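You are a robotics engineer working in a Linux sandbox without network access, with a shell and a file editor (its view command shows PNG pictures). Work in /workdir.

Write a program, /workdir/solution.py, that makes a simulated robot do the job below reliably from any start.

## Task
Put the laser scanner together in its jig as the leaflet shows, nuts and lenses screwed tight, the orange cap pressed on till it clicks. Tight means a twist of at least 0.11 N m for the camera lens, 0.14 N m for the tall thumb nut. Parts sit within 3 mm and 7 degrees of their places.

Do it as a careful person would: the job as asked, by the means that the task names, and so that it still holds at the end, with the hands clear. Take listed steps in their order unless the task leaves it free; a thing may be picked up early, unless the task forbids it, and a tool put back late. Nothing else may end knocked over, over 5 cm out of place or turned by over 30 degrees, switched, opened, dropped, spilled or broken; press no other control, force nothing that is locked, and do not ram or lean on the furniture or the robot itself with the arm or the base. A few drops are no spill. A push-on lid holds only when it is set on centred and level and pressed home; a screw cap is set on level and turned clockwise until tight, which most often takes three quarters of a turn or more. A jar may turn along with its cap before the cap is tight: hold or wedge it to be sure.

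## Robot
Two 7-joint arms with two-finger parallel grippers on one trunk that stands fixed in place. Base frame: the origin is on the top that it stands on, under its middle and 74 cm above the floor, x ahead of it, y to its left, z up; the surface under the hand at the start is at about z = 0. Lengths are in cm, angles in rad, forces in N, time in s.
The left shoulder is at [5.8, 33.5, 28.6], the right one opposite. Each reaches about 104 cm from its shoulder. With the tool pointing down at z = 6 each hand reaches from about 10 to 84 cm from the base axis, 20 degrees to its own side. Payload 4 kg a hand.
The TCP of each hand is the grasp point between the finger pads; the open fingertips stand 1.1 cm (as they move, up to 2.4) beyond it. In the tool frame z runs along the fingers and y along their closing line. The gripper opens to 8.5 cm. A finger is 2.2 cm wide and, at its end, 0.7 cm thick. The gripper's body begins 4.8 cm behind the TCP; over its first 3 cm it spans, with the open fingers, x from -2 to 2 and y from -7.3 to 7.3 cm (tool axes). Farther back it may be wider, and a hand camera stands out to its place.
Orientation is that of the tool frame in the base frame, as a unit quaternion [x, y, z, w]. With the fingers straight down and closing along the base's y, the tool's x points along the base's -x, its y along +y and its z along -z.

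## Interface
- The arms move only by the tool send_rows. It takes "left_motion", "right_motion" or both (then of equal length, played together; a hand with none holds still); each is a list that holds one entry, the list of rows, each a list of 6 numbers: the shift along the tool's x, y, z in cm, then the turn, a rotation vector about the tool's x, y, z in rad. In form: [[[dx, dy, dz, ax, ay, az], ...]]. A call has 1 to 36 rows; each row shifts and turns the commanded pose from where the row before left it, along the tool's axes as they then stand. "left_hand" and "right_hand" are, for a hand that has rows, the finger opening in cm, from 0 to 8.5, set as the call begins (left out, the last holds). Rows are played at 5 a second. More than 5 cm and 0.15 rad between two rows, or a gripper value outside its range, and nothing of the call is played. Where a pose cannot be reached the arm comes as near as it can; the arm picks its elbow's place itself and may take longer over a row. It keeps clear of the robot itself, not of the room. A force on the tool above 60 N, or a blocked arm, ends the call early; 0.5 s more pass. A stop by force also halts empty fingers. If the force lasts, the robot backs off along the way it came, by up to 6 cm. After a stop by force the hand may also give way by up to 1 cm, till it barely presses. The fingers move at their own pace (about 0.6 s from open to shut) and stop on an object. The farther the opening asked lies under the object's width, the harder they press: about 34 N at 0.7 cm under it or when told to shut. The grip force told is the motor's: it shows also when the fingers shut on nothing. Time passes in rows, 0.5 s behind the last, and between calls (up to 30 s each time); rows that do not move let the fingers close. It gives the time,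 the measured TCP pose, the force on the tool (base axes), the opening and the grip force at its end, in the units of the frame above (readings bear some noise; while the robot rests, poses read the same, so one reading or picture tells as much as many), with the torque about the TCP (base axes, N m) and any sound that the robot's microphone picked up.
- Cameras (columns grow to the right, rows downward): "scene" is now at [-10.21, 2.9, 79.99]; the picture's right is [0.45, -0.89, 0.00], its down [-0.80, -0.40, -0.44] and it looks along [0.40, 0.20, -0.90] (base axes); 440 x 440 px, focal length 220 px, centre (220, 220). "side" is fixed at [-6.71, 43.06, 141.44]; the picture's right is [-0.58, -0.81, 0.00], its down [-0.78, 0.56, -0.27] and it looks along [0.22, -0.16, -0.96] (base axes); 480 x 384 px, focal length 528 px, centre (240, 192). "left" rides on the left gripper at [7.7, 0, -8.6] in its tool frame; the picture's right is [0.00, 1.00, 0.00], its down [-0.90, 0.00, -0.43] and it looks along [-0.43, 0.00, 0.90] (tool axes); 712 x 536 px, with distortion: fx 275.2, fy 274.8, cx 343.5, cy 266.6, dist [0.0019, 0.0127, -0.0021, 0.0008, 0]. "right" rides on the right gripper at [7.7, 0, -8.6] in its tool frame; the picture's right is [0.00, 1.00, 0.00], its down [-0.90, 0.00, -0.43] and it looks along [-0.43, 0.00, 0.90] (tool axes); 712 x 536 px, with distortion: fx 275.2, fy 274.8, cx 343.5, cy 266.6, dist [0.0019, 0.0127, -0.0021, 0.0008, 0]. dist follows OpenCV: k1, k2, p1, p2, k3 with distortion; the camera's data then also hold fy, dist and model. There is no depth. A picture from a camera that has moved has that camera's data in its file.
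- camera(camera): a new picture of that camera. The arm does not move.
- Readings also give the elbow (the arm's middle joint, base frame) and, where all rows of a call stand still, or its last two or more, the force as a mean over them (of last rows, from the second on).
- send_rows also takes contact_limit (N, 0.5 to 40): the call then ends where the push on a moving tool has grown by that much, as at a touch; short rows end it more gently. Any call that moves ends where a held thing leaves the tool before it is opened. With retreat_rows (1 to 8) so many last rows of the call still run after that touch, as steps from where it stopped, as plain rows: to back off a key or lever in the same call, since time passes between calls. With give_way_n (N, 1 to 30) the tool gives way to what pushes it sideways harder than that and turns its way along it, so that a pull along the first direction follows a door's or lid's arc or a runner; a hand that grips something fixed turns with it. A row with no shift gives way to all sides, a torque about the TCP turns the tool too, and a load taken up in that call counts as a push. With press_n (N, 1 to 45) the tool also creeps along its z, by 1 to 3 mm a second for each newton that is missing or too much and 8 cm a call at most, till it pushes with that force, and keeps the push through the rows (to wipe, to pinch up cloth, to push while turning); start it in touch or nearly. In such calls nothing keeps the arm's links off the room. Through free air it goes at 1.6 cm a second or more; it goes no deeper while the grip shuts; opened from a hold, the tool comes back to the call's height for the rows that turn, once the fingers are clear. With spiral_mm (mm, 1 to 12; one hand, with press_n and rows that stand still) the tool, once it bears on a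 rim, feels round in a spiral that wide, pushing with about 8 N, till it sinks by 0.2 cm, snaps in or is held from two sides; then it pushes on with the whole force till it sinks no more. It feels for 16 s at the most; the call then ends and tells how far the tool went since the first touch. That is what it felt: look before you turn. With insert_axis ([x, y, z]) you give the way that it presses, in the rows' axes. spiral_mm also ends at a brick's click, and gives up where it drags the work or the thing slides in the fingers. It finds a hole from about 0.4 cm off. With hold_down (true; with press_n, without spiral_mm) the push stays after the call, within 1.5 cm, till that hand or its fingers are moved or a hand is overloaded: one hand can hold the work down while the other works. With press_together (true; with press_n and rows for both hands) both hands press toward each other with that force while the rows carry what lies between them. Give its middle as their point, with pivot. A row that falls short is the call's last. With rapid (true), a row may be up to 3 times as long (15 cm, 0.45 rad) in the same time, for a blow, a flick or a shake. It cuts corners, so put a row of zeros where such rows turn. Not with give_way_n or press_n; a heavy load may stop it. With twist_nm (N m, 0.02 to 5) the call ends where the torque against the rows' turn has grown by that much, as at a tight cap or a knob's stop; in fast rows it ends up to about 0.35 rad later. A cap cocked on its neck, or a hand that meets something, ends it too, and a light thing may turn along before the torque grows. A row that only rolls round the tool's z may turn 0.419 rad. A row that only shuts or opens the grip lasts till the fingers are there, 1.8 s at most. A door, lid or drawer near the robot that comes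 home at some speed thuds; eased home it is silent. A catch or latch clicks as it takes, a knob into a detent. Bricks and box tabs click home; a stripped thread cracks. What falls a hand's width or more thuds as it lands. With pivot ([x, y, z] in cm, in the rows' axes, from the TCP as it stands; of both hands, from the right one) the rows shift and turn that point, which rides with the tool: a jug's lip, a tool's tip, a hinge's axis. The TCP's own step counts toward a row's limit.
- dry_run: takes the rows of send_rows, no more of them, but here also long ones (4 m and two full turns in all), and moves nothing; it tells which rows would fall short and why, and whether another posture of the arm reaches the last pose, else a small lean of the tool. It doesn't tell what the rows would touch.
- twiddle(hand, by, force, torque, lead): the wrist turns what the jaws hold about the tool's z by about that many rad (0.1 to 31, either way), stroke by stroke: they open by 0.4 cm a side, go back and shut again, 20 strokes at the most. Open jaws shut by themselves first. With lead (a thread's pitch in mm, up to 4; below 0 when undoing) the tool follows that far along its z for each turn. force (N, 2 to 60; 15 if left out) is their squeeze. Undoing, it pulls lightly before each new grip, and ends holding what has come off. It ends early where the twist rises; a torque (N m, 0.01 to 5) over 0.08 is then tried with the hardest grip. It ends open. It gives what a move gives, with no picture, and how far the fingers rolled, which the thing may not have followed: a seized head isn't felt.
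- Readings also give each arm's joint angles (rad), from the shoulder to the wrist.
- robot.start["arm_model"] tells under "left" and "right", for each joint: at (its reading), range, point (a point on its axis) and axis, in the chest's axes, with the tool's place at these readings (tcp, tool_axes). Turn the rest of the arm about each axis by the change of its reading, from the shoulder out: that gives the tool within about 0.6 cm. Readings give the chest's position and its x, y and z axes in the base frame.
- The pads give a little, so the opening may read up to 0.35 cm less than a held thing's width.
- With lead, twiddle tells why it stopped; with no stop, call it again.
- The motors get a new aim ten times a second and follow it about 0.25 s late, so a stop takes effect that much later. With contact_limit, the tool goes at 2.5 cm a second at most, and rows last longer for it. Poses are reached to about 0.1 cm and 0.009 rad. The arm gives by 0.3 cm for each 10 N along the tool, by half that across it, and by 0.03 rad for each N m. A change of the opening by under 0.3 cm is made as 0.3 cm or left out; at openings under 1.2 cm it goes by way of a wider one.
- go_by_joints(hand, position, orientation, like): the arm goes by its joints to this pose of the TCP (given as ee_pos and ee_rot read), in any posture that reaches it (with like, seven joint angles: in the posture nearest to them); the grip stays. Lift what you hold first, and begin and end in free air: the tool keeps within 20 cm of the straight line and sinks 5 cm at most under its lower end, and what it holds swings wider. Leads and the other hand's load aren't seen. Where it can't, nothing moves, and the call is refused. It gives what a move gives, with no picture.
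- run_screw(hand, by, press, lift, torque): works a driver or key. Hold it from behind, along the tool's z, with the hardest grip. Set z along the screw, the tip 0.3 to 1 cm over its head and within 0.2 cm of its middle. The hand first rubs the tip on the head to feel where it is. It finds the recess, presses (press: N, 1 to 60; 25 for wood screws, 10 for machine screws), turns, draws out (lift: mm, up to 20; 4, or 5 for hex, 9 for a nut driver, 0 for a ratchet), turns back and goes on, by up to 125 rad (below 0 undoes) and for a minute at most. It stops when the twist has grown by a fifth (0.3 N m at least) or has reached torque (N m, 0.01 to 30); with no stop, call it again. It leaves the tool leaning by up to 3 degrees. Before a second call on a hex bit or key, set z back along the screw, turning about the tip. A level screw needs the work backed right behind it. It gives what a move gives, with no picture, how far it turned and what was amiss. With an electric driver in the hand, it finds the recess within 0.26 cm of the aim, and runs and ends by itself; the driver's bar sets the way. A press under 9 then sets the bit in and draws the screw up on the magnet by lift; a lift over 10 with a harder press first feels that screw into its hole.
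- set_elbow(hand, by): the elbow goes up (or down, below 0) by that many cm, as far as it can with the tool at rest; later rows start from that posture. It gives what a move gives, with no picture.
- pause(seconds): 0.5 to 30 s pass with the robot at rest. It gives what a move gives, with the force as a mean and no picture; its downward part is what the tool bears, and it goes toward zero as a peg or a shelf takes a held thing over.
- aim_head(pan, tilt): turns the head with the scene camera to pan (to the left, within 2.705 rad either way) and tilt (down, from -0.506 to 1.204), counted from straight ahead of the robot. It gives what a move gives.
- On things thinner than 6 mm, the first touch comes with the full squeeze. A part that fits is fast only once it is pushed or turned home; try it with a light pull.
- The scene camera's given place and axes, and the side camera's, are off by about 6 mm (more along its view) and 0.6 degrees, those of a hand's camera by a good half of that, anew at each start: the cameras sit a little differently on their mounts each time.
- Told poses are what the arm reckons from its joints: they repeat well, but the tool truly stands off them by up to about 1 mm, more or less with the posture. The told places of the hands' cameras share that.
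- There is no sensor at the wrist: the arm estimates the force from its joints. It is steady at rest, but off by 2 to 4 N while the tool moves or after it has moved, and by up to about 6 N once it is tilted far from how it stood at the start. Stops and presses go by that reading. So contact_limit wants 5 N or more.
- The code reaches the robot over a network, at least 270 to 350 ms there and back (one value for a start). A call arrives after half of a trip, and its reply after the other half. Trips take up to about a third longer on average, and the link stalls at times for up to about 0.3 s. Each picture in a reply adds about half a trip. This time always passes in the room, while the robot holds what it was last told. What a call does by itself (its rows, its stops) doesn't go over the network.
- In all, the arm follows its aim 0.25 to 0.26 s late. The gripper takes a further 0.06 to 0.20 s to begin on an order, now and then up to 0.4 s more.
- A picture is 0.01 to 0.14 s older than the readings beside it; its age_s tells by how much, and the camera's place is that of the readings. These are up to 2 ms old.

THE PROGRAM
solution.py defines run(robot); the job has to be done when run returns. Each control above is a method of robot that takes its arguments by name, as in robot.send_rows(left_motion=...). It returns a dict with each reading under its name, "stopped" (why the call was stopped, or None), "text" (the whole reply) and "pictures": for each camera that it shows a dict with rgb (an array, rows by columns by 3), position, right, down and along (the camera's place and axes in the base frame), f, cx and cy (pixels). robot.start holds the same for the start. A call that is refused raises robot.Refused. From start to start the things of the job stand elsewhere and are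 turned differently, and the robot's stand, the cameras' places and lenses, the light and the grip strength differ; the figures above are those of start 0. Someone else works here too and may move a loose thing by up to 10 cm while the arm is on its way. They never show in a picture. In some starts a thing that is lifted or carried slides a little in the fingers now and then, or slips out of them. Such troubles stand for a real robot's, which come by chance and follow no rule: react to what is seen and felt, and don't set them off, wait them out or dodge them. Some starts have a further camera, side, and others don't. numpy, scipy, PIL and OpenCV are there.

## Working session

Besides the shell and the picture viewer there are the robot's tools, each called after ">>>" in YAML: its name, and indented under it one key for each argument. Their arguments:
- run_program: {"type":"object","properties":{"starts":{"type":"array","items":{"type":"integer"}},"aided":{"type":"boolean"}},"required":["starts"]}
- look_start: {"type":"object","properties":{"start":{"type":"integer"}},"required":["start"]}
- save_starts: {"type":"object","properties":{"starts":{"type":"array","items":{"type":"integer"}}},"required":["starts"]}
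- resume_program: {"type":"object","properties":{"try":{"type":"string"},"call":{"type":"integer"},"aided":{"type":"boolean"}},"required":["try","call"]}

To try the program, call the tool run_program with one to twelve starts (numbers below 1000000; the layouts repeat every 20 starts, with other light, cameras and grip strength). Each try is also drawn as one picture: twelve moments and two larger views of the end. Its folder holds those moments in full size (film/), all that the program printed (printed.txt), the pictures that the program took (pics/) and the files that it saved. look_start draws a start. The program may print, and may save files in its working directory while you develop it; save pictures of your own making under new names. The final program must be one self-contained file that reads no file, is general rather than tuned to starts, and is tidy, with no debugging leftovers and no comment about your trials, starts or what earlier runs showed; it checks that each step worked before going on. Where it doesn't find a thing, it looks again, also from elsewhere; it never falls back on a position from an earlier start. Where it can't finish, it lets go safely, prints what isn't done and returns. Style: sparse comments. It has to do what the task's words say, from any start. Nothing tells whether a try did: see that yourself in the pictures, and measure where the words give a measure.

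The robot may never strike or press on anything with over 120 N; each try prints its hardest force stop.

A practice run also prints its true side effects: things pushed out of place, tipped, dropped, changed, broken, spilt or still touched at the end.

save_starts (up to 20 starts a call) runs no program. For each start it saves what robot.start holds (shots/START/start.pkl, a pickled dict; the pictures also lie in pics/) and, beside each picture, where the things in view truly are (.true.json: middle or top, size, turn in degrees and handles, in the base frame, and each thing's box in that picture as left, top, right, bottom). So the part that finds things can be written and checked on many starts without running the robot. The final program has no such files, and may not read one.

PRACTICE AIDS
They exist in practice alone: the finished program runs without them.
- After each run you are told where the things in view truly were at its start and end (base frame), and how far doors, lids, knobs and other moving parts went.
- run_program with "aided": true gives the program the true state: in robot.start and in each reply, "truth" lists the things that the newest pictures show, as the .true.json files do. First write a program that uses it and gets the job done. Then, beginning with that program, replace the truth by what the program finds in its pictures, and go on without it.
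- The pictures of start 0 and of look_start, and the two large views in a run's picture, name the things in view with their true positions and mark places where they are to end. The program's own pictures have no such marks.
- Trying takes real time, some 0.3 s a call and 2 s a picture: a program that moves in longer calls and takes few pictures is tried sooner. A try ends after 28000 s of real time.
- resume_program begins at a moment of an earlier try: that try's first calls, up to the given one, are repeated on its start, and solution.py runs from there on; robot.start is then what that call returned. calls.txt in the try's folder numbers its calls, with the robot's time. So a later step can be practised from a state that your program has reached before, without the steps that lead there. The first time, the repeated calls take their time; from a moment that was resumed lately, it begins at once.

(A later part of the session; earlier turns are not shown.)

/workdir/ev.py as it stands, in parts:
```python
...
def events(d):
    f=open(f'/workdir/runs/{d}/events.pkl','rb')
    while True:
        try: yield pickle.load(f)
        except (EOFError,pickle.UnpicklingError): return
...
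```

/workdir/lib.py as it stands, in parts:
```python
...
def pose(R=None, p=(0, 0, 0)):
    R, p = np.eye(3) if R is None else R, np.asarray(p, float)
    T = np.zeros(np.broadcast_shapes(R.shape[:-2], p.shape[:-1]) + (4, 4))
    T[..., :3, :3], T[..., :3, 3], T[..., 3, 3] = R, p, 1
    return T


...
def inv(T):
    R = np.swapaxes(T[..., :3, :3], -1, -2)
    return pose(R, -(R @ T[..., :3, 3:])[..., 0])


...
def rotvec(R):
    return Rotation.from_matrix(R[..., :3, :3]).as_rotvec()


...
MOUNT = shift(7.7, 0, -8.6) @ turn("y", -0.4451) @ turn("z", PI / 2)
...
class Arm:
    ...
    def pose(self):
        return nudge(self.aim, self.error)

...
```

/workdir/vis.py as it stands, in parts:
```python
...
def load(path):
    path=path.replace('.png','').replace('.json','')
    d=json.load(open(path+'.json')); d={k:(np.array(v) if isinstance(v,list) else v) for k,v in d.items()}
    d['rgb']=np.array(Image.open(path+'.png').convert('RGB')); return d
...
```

```bash
cd /workdir && cat dev_hook.py mock.py ev.py lg.sh par.sh build.py
```

```text
# ================= dev hook =================
import os, pickle, time, traceback
np.set_printoptions(precision=2, suppress=True, linewidth=200)
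_NAMES={'assembly jig':'jig','back shell':'shell','flat battery':'battery','circuit card':'card','front cover':'cover','laser module':'laser','camera module':'camera','lamp ring':'ring','camera lens':'lens','tall thumb nut':'nut','laser window cap':'cap','optics parts board':'optics board','casing parts board':'casing board','laser scanner leaflet':'leaflet'}
class _D: f=None; t=0; n=0; pic=-1; truth={}; ev=None; job=None; depth=0; tstamp={}
def _log(*a): print(f'[{_D.n} t{_D.t:.0f} c{time.process_time():.0f}]'+'  '*_D.depth,*a,file=_D.f,flush=True)
def _tp(name,t): return flat(*t['centre'],np.radians(t['yaw']))@(shift(0.7) if name=='shell' else np.eye(4))
def _vs(name,T):
    ts=_D.truth.get(name)
    s=f'{name} {T[:3,3]} tilt {np.degrees(tilt_of(T)):.0f}'
    if not ts: return s
    t=min(ts,key=lambda t:norm(_tp(name,t)[:3,3]-T[:3,3])); P=_tp(name,t); k=KINDS[name]
    y='' if not k.spin else f' dyaw {np.degrees(wrap((yaw_of(T)-yaw_of(P))*k.spin)/k.spin):.1f}'
    return s+f' | true tilt {t["tilt"]} err {(T-P)[:3,3]}{y}'
class _Proxy:
    def __init__(s,r): s.r=r; s.start=r.start; s.Refused=r.Refused
    def __getattr__(s,name):
        def f(**k):
            _D.n+=1
            try: r=getattr(s.r,name)(**k)
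            except s.r.Refused as e: _log('REFUSED',name,e); raise
            _D.t=r.get('time_s',_D.t)
            if r.get('truth') is not None and name=='camera':
                new={}
                for t in r['truth']: new.setdefault(_NAMES.get(t['name'],t['name']),[]).append(t)
                _D.now=new
                for n,ts in new.items():
                    old=[o for o in _D.truth.get(n,[]) if all(norm(np.array(o['centre'])-t['centre'])>1 for t in ts)]
                    _D.truth[n]=(ts+old)[:2 if n in('camera','nut','ring','lens') else 1]
            if name=='camera':
                _D.pic+=1
                for p in r['pictures'].values(): p['no']=_D.pic
            else:
                h=k.get('hand') or ('left' if 'left_motion' in k else 'right')
                extra=[l for l in r['text'].split('\n') if not l.startswith(('left_','right_','time_s','chest','head','joints allow','truth')) and 'joints allow' not in l]
                F=np.array(r[h+'_contact_force'])
                opts={a:b for a,b in k.items() if a not in('hand','position','orientation','like','left_motion','right_motion')}
                if r['stopped'] or opts or norm(F)>7 or any('heard' in l or 'reach' in l for l in extra):
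                    _log('.',name,h,opts,'p',np.array(r[h+'_ee_pos']),'F',F.round(1),'w',r[h+'_width'],'g',r[h+'_gripper_force'],'STOP '+str(r['stopped']) if r['stopped'] else '',' | '.join(extra)[:330])
            return r
        return f
def _light(v): return dict(no=v.no,carrier=v.carrier,mount=v.mount.copy(),clear=np.packbits(v.clear>0),shape=v.clear.shape)
def _things(L): return [(t.kind.name,t.T.copy(),t.merit) for t in L]
def _event(what,views,**k):
    j=_D.job
    pickle.dump(dict(what=what,n=_D.n,views=[_light(v) for v in views],fixed=_things(j.fixed),placed=_things(j.placed),loose=_things(j.loose),truth=dict(_D.truth),now=getattr(_D,'now',{}),**k),_D.ev); _D.ev.flush()
_vi=View.__init__
def _view_init(s,picture,*a,**k): _vi(s,picture,*a,**k); s.no=picture.get('no',-1)
View.__init__=_view_init
_find=find
def find(names,views,known,allowed,hints=(),least=0.2):
    r=_find(names,views,known,allowed,hints,least)
    _event('find',views,names=list(names),known=_things(known),hints=_things(hints),result=_things(r))
    _log('find',names,'pics',[v.no for v in views] if len(views)<5 else len(views))
    for t in r: _log(f'   {t.merit:.2f}',_vs(t.kind.name,t.T))
    return r
def _wrap(cls,name,before=None,after=None):
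    f=getattr(cls,name)
    def g(s,*a,**k):
        if before: before(s,*a,**k)
        _D.depth+=1
        try: r=f(s,*a,**k)
        finally: _D.depth-=1
        if after: after(s,r,*a,**k)
        return r
    setattr(cls,name,g)
def _snap(j,step):
    _log('=== attempt',step)
    st=dict(fixed=_things(j.fixed),placed=_things(j.placed),loose=_things(j.loose),room=j.room.__dict__,pic=_D.pic,
            arms=[dict(mount=a.mount,aim=a.aim,error=a.error,lag=a.lag,is_parked=a.is_parked,q=a.q) for a in j.arms])
    pickle.dump(st,open(f'state{_D.n}.pkl','wb'))
def _mv(m):
    if m is None: return None
    return f'{m.arm.side} w{m.grip.width} play {m.play} cost {m.cost:.1f} lean {np.degrees(PI-tilt_of(m.pick.tool)):.0f} hold {inv(m.hold)[:3,3]} '+('seat' if m.outcome is None else f'table {m.outcome.tool[:3,3]} lean {np.degrees(PI-tilt_of(m.outcome.tool)):.0f}')
_wrap(Job,'attempt',_snap)
_wrap(Job,'plan',after=lambda j,r,t,s:_log('plan',_mv(r)))
_wrap(Job,'settle',after=lambda j,r:_log('room',j.room.far,j.room.right,j.room.left,j.room.leaflet,_D.truth.get('leaflet',[{}])[0].get('centre')))
_wrap(Job,'prepare',after=lambda j,r:[_log('jig',_vs('jig',j.fixed[0].T))]+[_log('mount',(a.mount-MOUNT)[:3,3],np.degrees(rotvec(a.mount@inv(MOUNT)))) for a in j.arms])
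_wrap(Job,'recover',lambda j,e:_log('!!! SETBACK',type(e).__name__,e,'@',traceback.extract_tb(e.__traceback__)[1:][-3:] and [f.name for f in traceback.extract_tb(e.__traceback__) if f.name!='g']))
_wrap(Job,'align',lambda j,v,*a:(_event('align',v),setattr(_D,'old',j.fixed[0].T.copy())),lambda j,r,*a:_log(f'align dz {r:.2f} moved',(j.fixed[0].T-_D.old)[:2,3],_vs('jig',j.fixed[0].T)))
_wrap(Job,'sight_held',lambda j,a,v,*x:(_event('held',[v],tool=a.pose,held=_things([a.held]),width=a.grip.width),setattr(_D,'oldh',a.held.T.copy())),
      lambda j,r,a,*x:_log(f'held merit {r.merit:.2f} moved',(a.held.T-_D.oldh)[:3,3],np.degrees(rotvec(a.held.T@inv(_D.oldh))),_vs(r.kind.name,r.T),'err',a.error[:3]))
_wrap(Job,'lower',after=lambda j,r,a,*x,**k:_log(f'lower stopped {r:.2f} above'))
for _n in ('pick','insert','set_down','screw','click','review','survey','put_aside'): _wrap(Job,_n,lambda j,*a,_n=_n,**k:_log(_n))
_fit=Judge.fit
def _jfit(s,T,*a,**k):
    r=_fit(s,T,*a,**k)
    caller=traceback.extract_stack(limit=2)[0].name
    if caller in('pick','review'):
        _event('fit '+caller,s.views,T=T,name=s.kind.name,known=_things(s.known)); _log(f'fit {caller} {r.merit:.2f} pics',[v.no for v in s.views],'moved',(r.T-T)[:3,3],f'{np.degrees(s.kind.gap(r.T,T)[1]):.1f}deg',_vs(s.kind.name,r.T))
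    return r
Judge.fit=_jfit
_ji=Job.__init__
def _jinit(s,*a): _ji(s,*a); _D.job=s
Job.__init__=_jinit
CAP=3
_rec=Job.recover
def _recover(j,e):
    k=len(j.placed); _D.tstamp[k]=_D.tstamp.get(k,0)+1
    _rec(j,e)
    if _D.tstamp[k]>=CAP or 'to be found' in str(e): raise Setback('DEV CAP '+str(e))
Job.recover=_recover
_sv=Job.survey
def _survey(j):
    _D.tstamp['s']=_D.tstamp.get('s',0)+1
    if _D.tstamp['s']>3: raise Setback('DEV none to be found')
    _sv(j)
Job.survey=_survey
_rv=Job.review
def _review(j,arm,step):
    try: _rv(j,arm,step)
    except Setback as e:
        seat=j.seat(step)
        if 'its place' in str(e) and any(norm((_tp(step.name,t)-seat)[:3,3])<0.45 for t in _D.now.get(step.name,[])):
            _log('!!! REVIEW WRONG',step.name); j.loose.pop(); j.placed.append(Thing(KINDS[step.name],seat))
        else: raise
Job.review=_review
RESUME=None
_run=run
def run(robot):
    _D.f=open('log.txt','w'); _D.ev=open('events.pkl','wb')
    if 'left_ee_pos' not in robot.start: robot.start=robot.pause(seconds=0.5)
    if RESUME:
        st=pickle.load(open(RESUME,'rb'))
        def prep(j):
            for k in('fixed','placed','loose'): setattr(j,k,[Thing(KINDS[n],T,m) for n,T,m in st[k]])
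            j.room=Room.__new__(Room); j.room.__dict__.update(st['room']); j.settle()
            for a,d in zip(j.arms,st['arms']): a.mount[:]=d['mount']; a.is_parked=d['is_parked']
        Job.prepare=prep
    try: _run(_Proxy(robot))
    except BaseException: _log(traceback.format_exc()); raise
    finally:
        import resource
        _log('END placed',len(_D.job.placed),'rss',resource.getrusage(resource.RUSAGE_SELF).ru_maxrss//1024)
import sys,time,pickle,glob,traceback
import numpy as np
import lib
from lib import *
from data import NAMES
np.set_printoptions(precision=2,suppress=True,linewidth=170)
class Mock:
    class Refused(Exception): pass
    def __init__(s,k):
        s.start=pickle.load(open(f'/workdir/shots/{k}/start.pkl','rb'))
        s.q={h:np.array(s.start[h+'_joint angles']) for h in SIDES}; s.w={h:8.5 for h in SIDES}
        s.T={h:pose(Rotation.from_quat(s.start[h+'_ee_rot']).as_matrix(),s.start[h+'_ee_pos']) for h in SIDES}
        s.t=0; s.calls=0; s.pics=0; s.obj=0; s.trace=[]
    def reply(s,**k):
        s.calls+=1; s.t+=0.9
        r={'stopped':None,'text':'','time_s':s.t}
        for h in SIDES:
            r[h+'_ee_pos']=s.T[h][:3,3].tolist(); r[h+'_ee_rot']=Rotation.from_matrix(s.T[h][:3,:3]).as_quat().tolist(); r[h+'_joint angles']=s.q[h].tolist(); r[h+'_width']=s.w[h]
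        r.update(k); return r
    def send_rows(s,**k):
        for h in SIDES:
            if h+'_motion' in k:
                rows=np.array(k[h+'_motion'][0]); assert len(rows)<=36
                assert norm(rows[:,:3]).max()<=5 and norm(rows[:,3:]).max()<=0.15
                path=[]
                for r in rows: s.T[h]=s.T[h]@pose(rotation(r[3:]),r[:3]); path.append(s.T[h])
                Q=follow(h,s.q[h],path); s.q[h]=Q[-1]; s.t+=0.2*len(rows)
                if (np.abs(Q)>JOINT_LIMITS+0.01).any(): print('   LIMIT',h,Q[np.argmin(slack(Q))])
                if h+'_hand' in k: s.w[h]=k[h+'_hand'] or s.obj
        return s.reply()
    def go_by_joints(s,hand,position,orientation,like):
        s.t+=0.7+3*np.abs(np.array(like)-s.q[hand]).max()
        s.T[hand]=pose(Rotation.from_quat(orientation).as_matrix(),position); s.q[hand]=follow(hand,np.array(like),[s.T[hand]])[-1]
        return s.reply()
    def twiddle(s,hand,by,**k):
        s.t+=4*by; s.turned=getattr(s,'turned',0)+by
        return s.reply(**{'fingers rolled':by if s.turned<20 else 0,'stopped':None if s.turned<20 else 'torque asked'})
class FakeJudge:
    def __init__(s,kind,*a,**k): s.kind=kind
    def fit(s,T,*a): return Thing(s.kind,T,1)
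    def score(s,T,*a): return np.ones(len(T))
class Dry(Job):
    def picture(s,arm,masked=True): s.robot.pics+=1; s.robot.t+=0.6; return None
    def align(s,*a): return 0
    def inspect(s,views,place,radius,names):
        if not views: print('   NO VIEW of',place)
        return [t for t in s.loose if norm((t.place-place)[:2])<radius]
    def lower(s,arm,target,entry): arm.move(target); return 0
    def pick(s,thing,move):
        s.robot.obj=move.grip.width; s.robot.turned=0
        R=move.pick.tool
        print(f'  {thing.kind.name:8s} tilt {np.degrees(tilt_of(thing.T)):.0f} at',thing.place,move.arm.side,f'w{move.grip.width} play {move.play} cost {move.cost:.1f} lean {np.degrees(PI-tilt_of(R)):.0f}','-> seat' if move.outcome is None else f'-> table {move.outcome.tool[:3,3]} lean {np.degrees(PI-tilt_of(move.outcome.tool)):.0f} tilt {np.degrees(tilt_of(move.outcome.tool@inv(move.hold))):.0f}',f't{s.robot.t:.0f} cpu{time.process_time()-s.t0:.0f}',flush=True) if VERBOSE or move.outcome is not None or move.cost>5 else None
        super().pick(thing,move)
    def recover(s,e): print('   SETBACK',e); raise e
lib.Judge=FakeJudge; lib.refine=lambda *a,**k:(np.eye(4),(1,1))
VERBOSE=len(sys.argv)>2
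def room_of(k):
    d=glob.glob(f'/workdir/runs/00[789]_start{k}')[0]; D=pickle.load(open(d+'/shots.pkl','rb'))
    r=Room.__new__(Room); r.far,r.right,r.left=D['table']; r.bare=np.ones((len(Room.XS),len(Room.YS)),bool)
    lf=[t for tr in [D['truth']]+[x['truth'] for x in D['shots']] for t in tr if 'leaflet' in t['name']]
    r.leaflet=np.array([lf[0]['centre'][0]-9.6,lf[0]['centre'][1],0]) if lf else np.array([r.far-21,20,0.])
    return r
def dry(k):
    print('layout',k); rb=Mock(k); j=Dry(rb); j.t0=time.process_time(); j.room=room_of(k); j.settle()
    try:
        for arm in j.arms: j.park(arm)
        n=len(j.sweep())
        for name,T,m in pickle.load(open(f'/workdir/cache/found{k}.pkl','rb')):
            if name in('card',) and T[2,2]<-0.9: T=T@FACES[1]
            (j.loose if KINDS[name].leans else j.fixed).append(Thing(KINDS[name],T,m))
        print('  sweep',n,f't{rb.t:.0f}','park',*[a.parking.tool[:3,3] for a in j.arms])
        j.assemble()
    except Setback as e: print('  FAILED',e)
    print(f'  end t{rb.t:.0f} calls {rb.calls} pics {rb.pics} cpu {time.process_time()-j.t0:.0f}',flush=True)
    return j
if __name__=='__main__':
    for k in eval(sys.argv[1]): dry(k)
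from data import *
def events(d):
    f=open(f'/workdir/runs/{d}/events.pkl','rb')
    while True:
        try: yield pickle.load(f)
        except (EOFError,pickle.UnpicklingError): return
_files={}
def picfile(d,no):
    if d not in _files: _files[d]=[f for f in sorted(glob.glob(f'/workdir/runs/{d}/pics/*.png'),key=lambda f:int(os.path.basename(f).split('_')[0])) if '/000_' not in f]
    return _files[d][no]
def views(d,e):
    out=[]
    for l in e['views']:
        v=View(vis.load(picfile(d,l['no'])),l['mount']); v.carrier=l['carrier']; v.no=l['no']
        v.clear=np.unpackbits(l['clear'])[:v.clear.size].reshape(l['shape']); out.append(v)
    return out
def things(L): return [Thing(KINDS[n],T,m) for n,T,m in L]
def tpose(name,t): return flat(*t['centre'],np.radians(t['yaw']))@(shift(0.7) if name=='shell' else np.eye(4))
def shade(v,im_only=False):
    w=View.__new__(View); w.__dict__.update(v.__dict__); w.rgb=np.where(v.clear[...,None]>0,v.rgb,(v.rgb*0.5+np.array([90,0,0])).astype(np.uint8)); return w
#!/bin/bash
# lg.sh run start from to : compact log
awk -v a=$3 -v b=$4 '{n=substr($1,2)+0; if(n>=a&&n<=b) print}' runs/$1_start$2/log.txt | sed -e 's/stopped in row \([0-9]*\) ([a-z]* hand): the force on the tool changed.*/touch r\1/' -e 's/ c[0-9]*\]/]/' -e 's/send_rows //' -e "s/'//g" -e 's/  */ /g' -e 's/\[ /[/g' | cut -c1-${5:-210}
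export OPENBLAS_NUM_THREADS=1; (python $1 "range(0,10)" $2 > o1.txt 2>&1 & python $1 "range(10,20)" $2 > o2.txt 2>&1; wait); cat o1.txt o2.txt
import sys,glob
src=''.join(open(f).read() for f in sorted(glob.glob('/workdir/src/*.py')))
open('/workdir/lib.py','w').write(src)
if len(sys.argv)>1:
    extra=''.join('\n'+open(f).read() for f in sys.argv[1:] if f!='final')
    open('/workdir/solution.py','w').write(src.rstrip('\n')+'\n'+extra)
```

```bash
cd /workdir && cat data.py | head -60; cat > t30.py <<'E'
from data import *
import pickle
np.set_printoptions(precision=3,suppress=True,linewidth=170)
for d in sorted(glob.glob('runs/00[789]_start*'))[:5]:
    D=pickle.load(open(d+'/shots.pkl','rb'))
    files=[f for f in sorted(glob.glob(d+'/pics/*.json'),key=lambda f:int(os.path.basename(f).split('_')[0])) if '/000_' not in f]
    print(d,len(files),len(D['shots']),D['shots'][0].keys())
    import json
    R={'left':[],'right':[]}
    for f,s in zip(files,D['shots']):
        p=json.load(open(f))
        if s['side'] not in R: continue
        axes=Rotation.from_matrix(np.transpose([p[k] for k in ("right","down","along")])).as_matrix()
        C=pose(axes,p['position'])@inv(MOUNT)
        M=s['meas']; K=s['cmd']
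        R[s['side']].append(np.r_[(C-M)[:3,3],rotvec(C@inv(M)),(C-K)[:3,3],rotvec(C@inv(K))])
    for h in R:
        a=np.array(R[h]); print(h,len(a),'\n mean',np.median(a,0),'\n mad ',1.48*np.median(np.abs(a-np.median(a,0)),0))
E
python t30.py
```

```text
import glob,json,pickle,os
import numpy as np
from PIL import Image
import lib
from lib import *
import vis
np.set_printoptions(precision=2,suppress=True,linewidth=170)
NAMES={'assembly jig':'jig','back shell':'shell','flat battery':'battery','circuit card':'card','front cover':'cover','laser module':'laser','camera module':'camera','lamp ring':'ring','camera lens':'lens','tall thumb nut':'nut','laser window cap':'cap','optics parts board':'optics board','casing parts board':'casing board','laser scanner leaflet':'leaflet'}
def dataset(s,mounts=None):
    d=[x for x in glob.glob(f'/workdir/runs/00[789]_start{s}')][0]
    D=pickle.load(open(d+'/shots.pkl','rb'))
    fs=[f for f in sorted(glob.glob(d+'/pics/*.png')) if '/000_' not in f]
    assert len(fs)==len(D['shots'])
    if mounts is None:
        f=f'/workdir/cache/mount{s}.pkl'
        mounts=pickle.load(open(f,'rb')) if os.path.exists(f) else {h:MOUNT.copy() for h in SIDES}
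    V=[]
    for f,sh in zip(fs,D['shots']):
        v=View(vis.load(f),mounts[sh['side']],8.5); v.side=sh['side']; v.tag=sh['tag']; v.shot=sh; V.append(v)
    T={}
    for tr in [D['truth']]+[sh['truth'] for sh in D['shots']]:
        for t in tr:
            k=NAMES[t['name']]; L=T.setdefault(k,[])
            if not any(norm(np.array(u['centre'])-t['centre'])<1 for u in L): L.append(t)
    return V,T,mounts,D['table']
def overlay(v,items,X,half,size=400,gamma=0.8,dots=True):
    uv=v.project(np.array([X],float))[0]; h=half*v.f[0]/apply(inv(v.camera),np.array([X],float))[0,2]; k=size/2/h
    M=np.array([[1/k,0,uv[0]-h],[0,1/k,uv[1]-h]])
    im=cv2.warpAffine(v.rgb,M,(size,size),flags=cv2.INTER_CUBIC|cv2.WARP_INVERSE_MAP)
    im=(255*(im/255.)**gamma).astype(np.uint8)
    for sh,T in items:
        m=EdgeMatch(v,sh,T,0.1)
        for p in (m.uv-uv+h)*k: cv2.circle(im,tuple(np.int32(np.round(p*16))),12,(255,0,255),-1,cv2.LINE_AA,4)
    return im
def topview(v,T,z,hx,hy,res=0.04,g=1.0):
    U,W=np.meshgrid(np.arange(-hx,hx,res),np.arange(hy,-hy,-res))
    uv=v.project(apply(T,np.stack([U,W,0*U+z],-1)))
    im=(255*(lookup(v.rgb,uv[...,0],uv[...,1],cv2.INTER_CUBIC)/255.)**0.7).astype(np.uint8)
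    for x in np.arange(-int(hx),hx,g):
        for y in np.arange(-int(hy),hy,g): cv2.circle(im,(int(round((x+hx)/res)),int(round((hy-y)/res))),2 if x==0 or y==0 else 1,(255,0,0),-1)
    return im
class Prior:
    def __init__(s,sig): s.sig=np.array(sig,float); s.size=len(sig)
    def __call__(s,x): return x/s.sig
runs/007_start0 36 36 dict_keys(['side', 'tag', 'cmd', 'meas', 'q', 'truth'])
left 13 
 mean [-0.005 -0.158 -0.024  0.001 -0.001 -0.001 -0.014 -0.123 -0.034  0.001 -0.002  0.002] 
 mad  [0.017 0.013 0.013 0.001 0.    0.001 0.076 0.035 0.023 0.001 0.002 0.001]
right 23 
 mean [-0.015 -0.092  0.04  -0.001 -0.001 -0.    -0.029 -0.076  0.048 -0.     0.002 -0.002] 
 mad  [0.032 0.029 0.033 0.001 0.002 0.001 0.028 0.038 0.023 0.002 0.001 0.003]
runs/007_start6 32 32 dict_keys(['side', 'tag', 'cmd', 'meas', 'q', 'truth'])
left 13 
 mean [ 0.061 -0.039 -0.014  0.    -0.    -0.001  0.098 -0.02  -0.019  0.001 -0.001 -0.003] 
 mad  [0.02  0.035 0.021 0.002 0.001 0.002 0.035 0.029 0.025 0.002 0.002 0.005]
right 19 
 mean [ 0.037 -0.038  0.032 -0.001  0.    -0.     0.033 -0.054  0.042 -0.    -0.001 -0.001] 
 mad  [0.031 0.025 0.025 0.001 0.002 0.001 0.042 0.028 0.03  0.001 0.001 0.004]
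runs/008_start1 30 30 dict_keys(['side', 'tag', 'cmd', 'meas', 'q', 'truth'])
left 11 
 mean [-0.063 -0.147 -0.032 -0.     0.    -0.001 -0.1   -0.119 -0.054 -0.     0.002 -0.002] 
 mad  [0.027 0.02  0.025 0.001 0.002 0.001 0.022 0.024 0.02  0.001 0.003 0.002]
right 19 
 mean [-0.056 -0.087  0.06  -0.002  0.    -0.     0.027 -0.035  0.042  0.     0.     0.001] 
 mad  [0.02  0.028 0.031 0.001 0.002 0.001 0.037 0.028 0.044 0.001 0.002 0.003]
runs/008_start10 34 34 dict_keys(['side', 'tag', 'cmd', 'meas', 'q', 'truth'])
left 13 
 mean [-0.036  0.081 -0.029  0.    -0.003  0.001  0.003  0.115 -0.045  0.    -0.003  0.001] 
 mad  [0.016 0.026 0.022 0.002 0.002 0.002 0.022 0.055 0.031 0.001 0.002 0.003]
right 21 
 mean [-0.021  0.045 -0.046 -0.    -0.003  0.001  0.008  0.088 -0.071  0.002 -0.     0.003] 
 mad  [0.046 0.04  0.03  0.002 0.001 0.002 0.05  0.046 0.031 0.001 0.002 0.002]
runs/008_start11 34 34 dict_keys(['side', 'tag', 'cmd', 'meas', 'q', 'truth'])
left 13 
 mean [-0.083  0.076 -0.02   0.     0.    -0.002 -0.021  0.107 -0.036 -0.002 -0.002  0.   ] 
 mad  [0.015 0.018 0.021 0.002 0.002 0.003 0.017 0.03  0.024 0.002 0.002 0.001]
right 21 
 mean [-0.038  0.06   0.024  0.    -0.     0.    -0.054  0.05   0.051 -0.     0.     0.001] 
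 mad  [0.029 0.032 0.022 0.001 0.002 0.001 0.044 0.039 0.03  0.002 0.003 0.002]
```

```bash
cd /workdir && grep -n "=== attempt" runs/014_start4/log.txt | awk '{print $1,$2,$5,$6,$7}' | tr '\n' ';' | cut -c1-1200; echo; awk '/name=.nut/{c++} c==1' runs/014_start4/log.txt | sed -e 's/stopped in row \([0-9]*\) ([a-z]* hand): the force on the tool changed.*/touch r\1/' -e 's/ c[0-9]*\]/]/' -e 's/send_rows //' -e "s/'//g" -e 's/  */ /g' -e 's/\[ /[/g' | cut -c1-260 | head -50
```

```text
31:[44 t115 attempt Step(name='shell', x=0,;53:[75 t200 attempt Step(name='card', x=0,;75:[107 t257 attempt Step(name='battery', x=0,;97:[139 t314 attempt Step(name='laser', x=0,;118:[169 t365 attempt Step(name='camera', x=7.2,;140:[199 t412 attempt Step(name='camera', x=-7.2,;162:[233 t476 attempt Step(name='cover', x=0,;184:[268 t541 attempt Step(name='nut', x=3.1,;217:[307 t782 attempt Step(name='nut', x=-3.1,;256:[353 t1157 attempt Step(name='ring', x=7.2,;268:[367 t1189 attempt Step(name='ring', x=7.2,;294:[407 t1254 attempt Step(name='ring', x=-7.2,;315:[438 t1308 attempt Step(name='cap', x=0,;329:[457 t1349 attempt Step(name='cap', x=0,;344:[479 t1393 attempt Step(name='cap', x=0,;367:[512 t1453 attempt Step(name='lens', x=7.2,;397:[549 t1611 attempt Step(name='lens', x=-7.2,;415:[584 t1694 attempt Step(name='lens', x=-7.2,;

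[268 t541] === attempt Step(name=nut, x=3.1, y=0, foot=3.6, entry=1.4, host=shell)
[268 t541] plan left w2.2 play 1.4 cost 2.2 lean 1 hold [0. -0. 2.75] seat
[274 t550] find [nut, lens] pics [73, 74, 75]
[274 t550] 0.60 nut [23.2 5.8 1.09] tilt 1 | true tilt 0 err [-0. -0.1 -0.11]
[274 t550] plan left w2.2 play 1.4 cost 2.2 lean 1 hold [0. -0. 2.75] seat
[274 t550] pick
[275 t554] . left {left_hand: 3.6} p [26.29 2.71 9.42] F [-0.9 -0.5 2.2] w 3.64 g 0.0 
[277 t556] fit pick 0.47 pics [76] moved [-0. 0. 0.01] 0.3deg nut [23.19 5.8 1.1 ] tilt 2 | true tilt 0 err [-0.01 -0.1 -0.1 ]
[279 t560] . left {contact_limit: 8} p [23.18 5.79 3.88] F [0.3 -1.5 2.8] w 3.64 g 0.2 
[280 t561] . left {left_hand: 0.0} p [23.18 5.79 3.88] F [0.3 -1.4 2.8] w 2.2 g 32.8 
[281 t563] insert
[285 t569] held merit 0.45 moved [-0.07 0.05 0.02] [-0.06 0.8 0. ] nut [30.88 17.6 8.93] tilt 1 | true tilt 2 err [-0.02 -0.2 -0.07] err [-0. -0.09 -0. ]
[285 t569] align dz -0.04 moved [0.09 -0.04] jig [31.02 20.81 1.21] tilt 0 | true tilt 0 err [0.12 -0.19 0.01] dyaw 0.1
[287 t574] . left {contact_limit: 5} p [31.02 17.92 9.58] F [-1.2 -2.3 4.7] w 2.2 g 32.4 STOP touch r9
[287 t574] lower stopped -0.12 above
[288 t576] . left {press_n: 8} p [31.03 17.91 9.57] F [-3.6 -1.6 7.9] w 2.2 g 32.4 
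[288 t576] screw
[289 t585] . twiddle left {by: 3, force: 15, torque: 0.28, lead: 1.0} p [31.06 17.89 9.39] F [-0.1 -2.8 1.9] w 3.28 g 0.0 fingers rolled: 3.002 | strokes: 2
[290 t586] . left {contact_limit: 10} p [30.92 17.81 9.49] F [0.2 -2.9 1.5] w 3.28 g 0.1 
[291 t644] . twiddle left {by: 13, force: 15, torque: 0.28, lead: 1.0} p [30.86 17.86 9.26] F [-0.2 0.1 1.6] w 3.28 g 0.0 fingers rolled: 13.003 | strokes: 6
[292 t645] . left {contact_limit: 10} p [30.88 17.85 9.26] F [-0.8 -0.2 2. ] w 3.28 g 0.1 
[293 t703] . twiddle left {by: 13, force: 15, torque: 0.28, lead: 1.0} p [30.94 17.89 8.89] F [-0.4 -1.9 3.1] w 3.28 g 0.0 fingers rolled: 13.003 | strokes: 5
[294 t704] . left {contact_limit: 10} p [30.92 17.91 9.13] F [0.9 -2.3 1.6] w 3.28 g 0.0 
[295 t756] . twiddle left {by: 13, force: 15, torque: 0.28, lead: 1.0} p [30.88 17.86 8.96] F [0. -0.7 2.7] w 3.36 g 0.1 STOP the twist at the wrist rose to the torque asked for fingers rolled: 8.901 | strokes: 5 | stopped: the twist at the wrist rose to the t
[296 t757] . left {contact_limit: 10} p [30.88 17.86 8.96] F [-0.1 -0.7 2.8] w 3.36 g 0.0 
[297 t768] . twiddle left {by: 13, force: 15, torque: 0.28, lead: 1.0} p [30.9 17.88 8.94] F [-0.5 -1.7 2.5] w 3.24 g 0.1 STOP the twist at the wrist rose to the torque asked for fingers rolled: 0.017 | strokes: 2 | stopped: the twist at the wrist rose to the 
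[298 t769] . left {contact_limit: 10} p [30.9 17.88 8.94] F [-0.4 -1.7 2.5] w 3.24 g 0.0 
[299 t770] . left {left_hand: 3.0} p [30.91 17.88 8.93] F [-0.6 -1.7 2.5] w 2.96 g 0.1 
[300 t772] review
[301 t774] . left {left_hand: 8.5} p [30.86 17.87 14.96] F [0.8 -1.3 1.3] w 8.52 g 0.0 
[307 t782] align dz -0.04 moved [-0.11 0.04] jig [30.91 20.86 1.21] tilt 0 | true tilt 0 err [0.01 -0.14 0.01] dyaw -0.2
[307 t782] fit review 0.00 pics [78, 79, 80] moved [-0.03 0.06 -0.09] 2.7deg nut [30.88 17.81 6.16] tilt 3 | true tilt 0 err [-0.02 -0.09 -0.04]
[307 t782] !!! REVIEW WRONG nut
```

```bash
cd /workdir && cp -r src src_v014 && cat > t31.py <<'E'
from ev import *
import re
for s in (0,1,4,5,7,9,11,14,15,18,2,3,6,8,10,12,13,16,17,19):
    d=f'014_start{s}'
    if not os.path.exists('runs/'+d): continue
    J=[];last={}
    for e in events(d):
        for t in e['now'].get('jig',[]): J.append(t['centre']+[t['yaw']])
        last.update(e['now'])
    print(d,'jig ptp',np.ptp(J,0),{n:[t['tilt'] for t in last[n]] for n in('card','battery','laser','camera','cover') if n in last})
E
python t31.py; grep -h "fit pick" runs/014_*/log.txt | awk '{print $6}' | sort -n | head -20 | tr '\n' ' '; echo; grep -h "held merit" runs/014_*/log.txt | sed -e 's/.*held merit \([0-9.]*\) .*\] \([a-z]*\) \[.*tilt.*|.*/\2 \1/' | sort | awk '{a[$1]=a[$1]" "$2} END{for(k in a) print k,a[k]}' | cut -c1-200
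```

```text
014_start0 jig ptp [0. 0. 0. 0.] {'card': [0], 'battery': [0], 'laser': [0], 'camera': [0, 0], 'cover': [0]}
014_start1 jig ptp [0. 0. 0. 0.] {'card': [0], 'battery': [180], 'laser': [0], 'camera': [0, 0], 'cover': [0]}
014_start4 jig ptp [0. 0. 0. 0.] {'card': [0], 'battery': [0], 'laser': [0], 'camera': [0, 0], 'cover': [0]}
014_start5 jig ptp [0. 0. 0. 0.] {'card': [0], 'battery': [0], 'laser': [0], 'camera': [0, 22], 'cover': [0]}
014_start7 jig ptp [0. 0. 0. 0.] {'card': [0], 'battery': [0], 'laser': [0], 'camera': [0, 0], 'cover': [0]}
014_start9 jig ptp [0. 0. 0. 0.] {'card': [0], 'battery': [0], 'laser': [0], 'camera': [0, 0], 'cover': [0]}
014_start11 jig ptp [0. 0. 0. 0.] {'card': [2], 'battery': [2], 'laser': [2], 'camera': [2, 2], 'cover': [2]}
014_start18 jig ptp [0. 0. 0. 0.] {'card': [7], 'battery': [3], 'laser': [2], 'camera': [3, 2], 'cover': [2]}
014_start3 jig ptp [0. 0. 0. 0.] {'card': [0], 'battery': [0], 'laser': [0], 'camera': [0, 0], 'cover': [0]}
014_start17 jig ptp [0. 0. 0. 0.] {'card': [0], 'battery': [0], 'laser': [0], 'camera': [0, 0], 'cover': [0]}
0.00 0.00 0.10 0.15 0.18 0.19 0.20 0.21 0.26 0.27 0.27 0.28 0.28 0.30 0.31 0.31 0.31 0.31 0.33 0.33 
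camera  0.15 0.18 0.27 0.28 0.28 0.32 0.33 0.35 0.36 0.37 0.38 0.38 0.39 0.40 0.41 0.43
battery  0.27 0.28 0.28 0.29 0.31 0.33 0.33 0.40 0.50
cap  0.27 0.34 0.40 0.43 0.44 0.45 0.47
nut  0.09 0.09 0.19 0.29 0.32 0.32 0.34 0.35 0.35 0.35 0.37 0.45
ring  0.43 0.45 0.47 0.48 0.48 0.52
card  0.17 0.21 0.22 0.23 0.23 0.23 0.23 0.25 0.63
shell  0.22 0.41 0.43 0.47 0.48 0.49 0.51 0.51 0.52 0.53 0.58 0.58
lens  0.27 0.37
laser  0.12 0.17 0.23 0.25 0.25 0.27 0.28 0.30 0.31 0.33
cover  0.47 0.54 0.54 0.56 0.57
```

```bash
cd /workdir && cat > t31.py <<'E'
from ev import *
for s in (11,18,0,4):
    d=f'014_start{s}'; prev=None
    for e in events(d):
        cur={n:[(t['tilt'],t['centre'][2]) for t in e['now'][n]] for n in('shell','card','battery') if n in e['now']}
        if len(cur)==3 and len(e['placed'])>=2 and cur!=prev: print(d,e['n'],e['what'],len(e['placed']),cur); prev=cur
E
python t31.py | cut -c1-170; ./lg.sh 014 18 290 345 150 | tail -42
```

```text
014_start11 116 find 2 {'shell': [(0, 4.0)], 'card': [(0, 3.2)], 'battery': [(0, 2.1)]}
014_start11 131 held 2 {'shell': [(0, 4.0)], 'card': [(0, 3.2)], 'battery': [(1, 5.3)]}
014_start11 144 align 2 {'shell': [(0, 4.0)], 'card': [(0, 3.2)], 'battery': [(0, 3.2)]}
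014_start11 566 held 11 {'shell': [(2, 6.0)], 'card': [(2, 5.1)], 'battery': [(2, 5.2)]}
014_start11 574 held 11 {'shell': [(2, 5.8)], 'card': [(2, 4.9)], 'battery': [(2, 5.0)]}
014_start18 116 find 2 {'shell': [(0, 4.0)], 'card': [(0, 3.2)], 'battery': [(0, 2.1)]}
014_start18 128 held 2 {'shell': [(0, 4.0)], 'card': [(0, 3.2)], 'battery': [(12, 5.3)]}
014_start18 142 align 2 {'shell': [(0, 4.0)], 'card': [(0, 3.2)], 'battery': [(0, 3.2)]}
014_start18 507 held 11 {'shell': [(2, 6.0)], 'card': [(2, 5.1)], 'battery': [(2, 5.2)]}
014_start18 536 find 11 {'shell': [(0, 4.0)], 'card': [(0, 3.2)], 'battery': [(0, 3.2)]}
014_start18 554 held 11 {'shell': [(2, 6.1)], 'card': [(7, 5.2)], 'battery': [(3, 5.3)]}
014_start0 111 find 2 {'shell': [(0, 4.0)], 'card': [(0, 3.2)], 'battery': [(0, 2.1)]}
014_start0 124 held 2 {'shell': [(0, 4.0)], 'card': [(0, 3.2)], 'battery': [(1, 5.3)]}
014_start0 136 align 2 {'shell': [(0, 4.0)], 'card': [(0, 3.2)], 'battery': [(0, 3.2)]}
014_start4 114 find 2 {'shell': [(0, 4.0)], 'card': [(0, 3.2)], 'battery': [(0, 2.1)]}
014_start4 127 held 2 {'shell': [(0, 4.0)], 'card': [(0, 3.2)], 'battery': [(2, 5.4)]}
014_start4 139 align 2 {'shell': [(0, 4.0)], 'card': [(0, 3.2)], 'battery': [(0, 3.2)]}
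[291 t593] fit pick 0.40 pics [80] moved [-0.01 0.04 0.01] 0.0deg nut [46.75 -29.21 1.95] tilt 0 | true tilt 0 err [-0.15 -0.11 -0.05]
[293 t597] . right {contact_limit: 8} p [46.76 -29.11 4.59] F [1.7 -1.5 0.8] w 3.64 g 0.2 
[294 t598] . right {right_hand: 0.0} p [46.75 -29.11 4.57] F [1.5 -1.2 0.9] w 2.21 g 31.0 
[295 t600] insert
[299 t605] held merit 0.32 moved [0.03 0.06 0.05] [0.05 0.14 0. ] nut [39.05 8.38 8.97] tilt 0 | true tilt 0 err [-0.05 -0.22 -0.03] err [-0.09 -0.14 
[299 t605] align dz -0.05 moved [0.07 -0. ] jig [36.07 8.81 1.23] tilt 0 | true tilt 0 err [-0.03 -0.19 0.03] dyaw 0.2
[301 t610] . right {contact_limit: 5} p [39.15 8.66 9.48] F [0.6 -0.1 0.7] w 2.21 g 30.9 STOP touch r10
[301 t610] lower stopped 0.02 above
[302 t612] . right {press_n: 8} p [39.16 8.67 9.48] F [-0.8 -2.2 7.6] w 2.21 g 30.9 
[302 t612] screw
[303 t622] . twiddle right {by: 3, force: 15, torque: 0.28, lead: 1.0} p [39.28 8.9 9.02] F [1.3 -1.2 -0.8] w 3.26 g 0.1 fingers rolled: 3.002 | strok
[304 t623] . right {contact_limit: 10} p [39.23 8.62 9.35] F [2.3 -0.1 -2.3] w 3.26 g 0.1 
[305 t680] . twiddle right {by: 13, force: 15, torque: 0.28, lead: 1.0} p [39.26 8.72 9.16] F [1.5 -0.6 -0.8] w 3.26 g 0.1 fingers rolled: 13.003 | st
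[306 t681] . right {contact_limit: 10} p [39.2 8.62 9.16] F [2. -0.7 -0.9] w 3.26 g 0.1 
[307 t748] . twiddle right {by: 13, force: 15, torque: 0.28, lead: 1.0} p [39.17 8.74 9.06] F [1.5 -0.3 -1.4] w 3.26 g 0.1 fingers rolled: 13.003 | st
[308 t749] . right {contact_limit: 10} p [39.25 8.56 8.91] F [1.7 0.4 -1.3] w 3.26 g 0.1 
[309 t801] . twiddle right {by: 13, force: 15, torque: 0.28, lead: 1.0} p [39.15 8.68 8.8 ] F [1.3 -0.7 -1.2] w 3.37 g 0.1 STOP the twist at the wrist
[310 t802] . right {contact_limit: 10} p [39.27 8.53 8.75] F [1.8 0.2 -0.4] w 3.37 g 0.1 
[311 t813] . twiddle right {by: 13, force: 15, torque: 0.28, lead: 1.0} p [39.14 8.7 8.8 ] F [1. -1. -0.7] w 3.26 g 0.0 STOP the twist at the wrist ro
[312 t814] . right {contact_limit: 10} p [39.3 8.53 8.7 ] F [0.7 0. -0.6] w 3.26 g 0.1 
[313 t815] . right {right_hand: 3.0} p [39.33 8.56 8.73] F [0.9 0. -0.9] w 2.96 g 0.0 
[314 t816] review
[315 t818] . right {right_hand: 8.5} p [39.33 8.55 14.75] F [1.2 -1.2 -0.9] w 8.53 g 0.2 
[321 t825] align dz 0.00 moved [-0.03 0.03] jig [36.04 8.84 1.23] tilt 0 | true tilt 0 err [-0.06 -0.16 0.03] dyaw 0.1
[321 t825] fit review 0.00 pics [82, 83, 84] moved [-0.03 0.01 -0.03] 0.9deg nut [39.08 8.56 6.22] tilt 1 | true tilt 0 err [-0.12 -0.14 0.02]
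[321 t825] !!! REVIEW WRONG nut
[321 t825] === attempt Step(name=nut, x=-3.1, y=0, foot=3.6, entry=1.4, host=shell)
[321 t825] survey
[342 t881] find [ring, ring, cap] pics 9
[342 t881] 0.92 ring [37.49 -20.77 1.35] tilt 2 | true tilt 0 err [-0.01 -0.07 0.05]
[342 t881] 0.89 ring [34.42 -29.79 1.35] tilt 0 | true tilt 0 err [-0.08 -0.09 0.05]
[342 t881] 0.69 cap [37.63 -10.8 1.18] tilt 34 | true tilt 31 err [-0.07 -0.1 0.08]
[342 t881] find [nut, lens, lens] pics 9
[342 t881] 0.75 lens [24.35 -17.83 2.43] tilt 0 | true tilt 0 err [-0.05 -0.13 -0.07]
[342 t881] 0.74 lens [23.74 -31.45 2.43] tilt 0 | true tilt 0 err [-0.06 -0.15 -0.07]
[342 t881] 0.59 nut [43.21 -9.47 1.16] tilt 0 | true tilt 0 err [-0.09 -0.07 -0.04]
[342 t881] plan left w2.2 play 1.4 cost 2.0 lean 0 hold [0. -0. 2.62] seat
```

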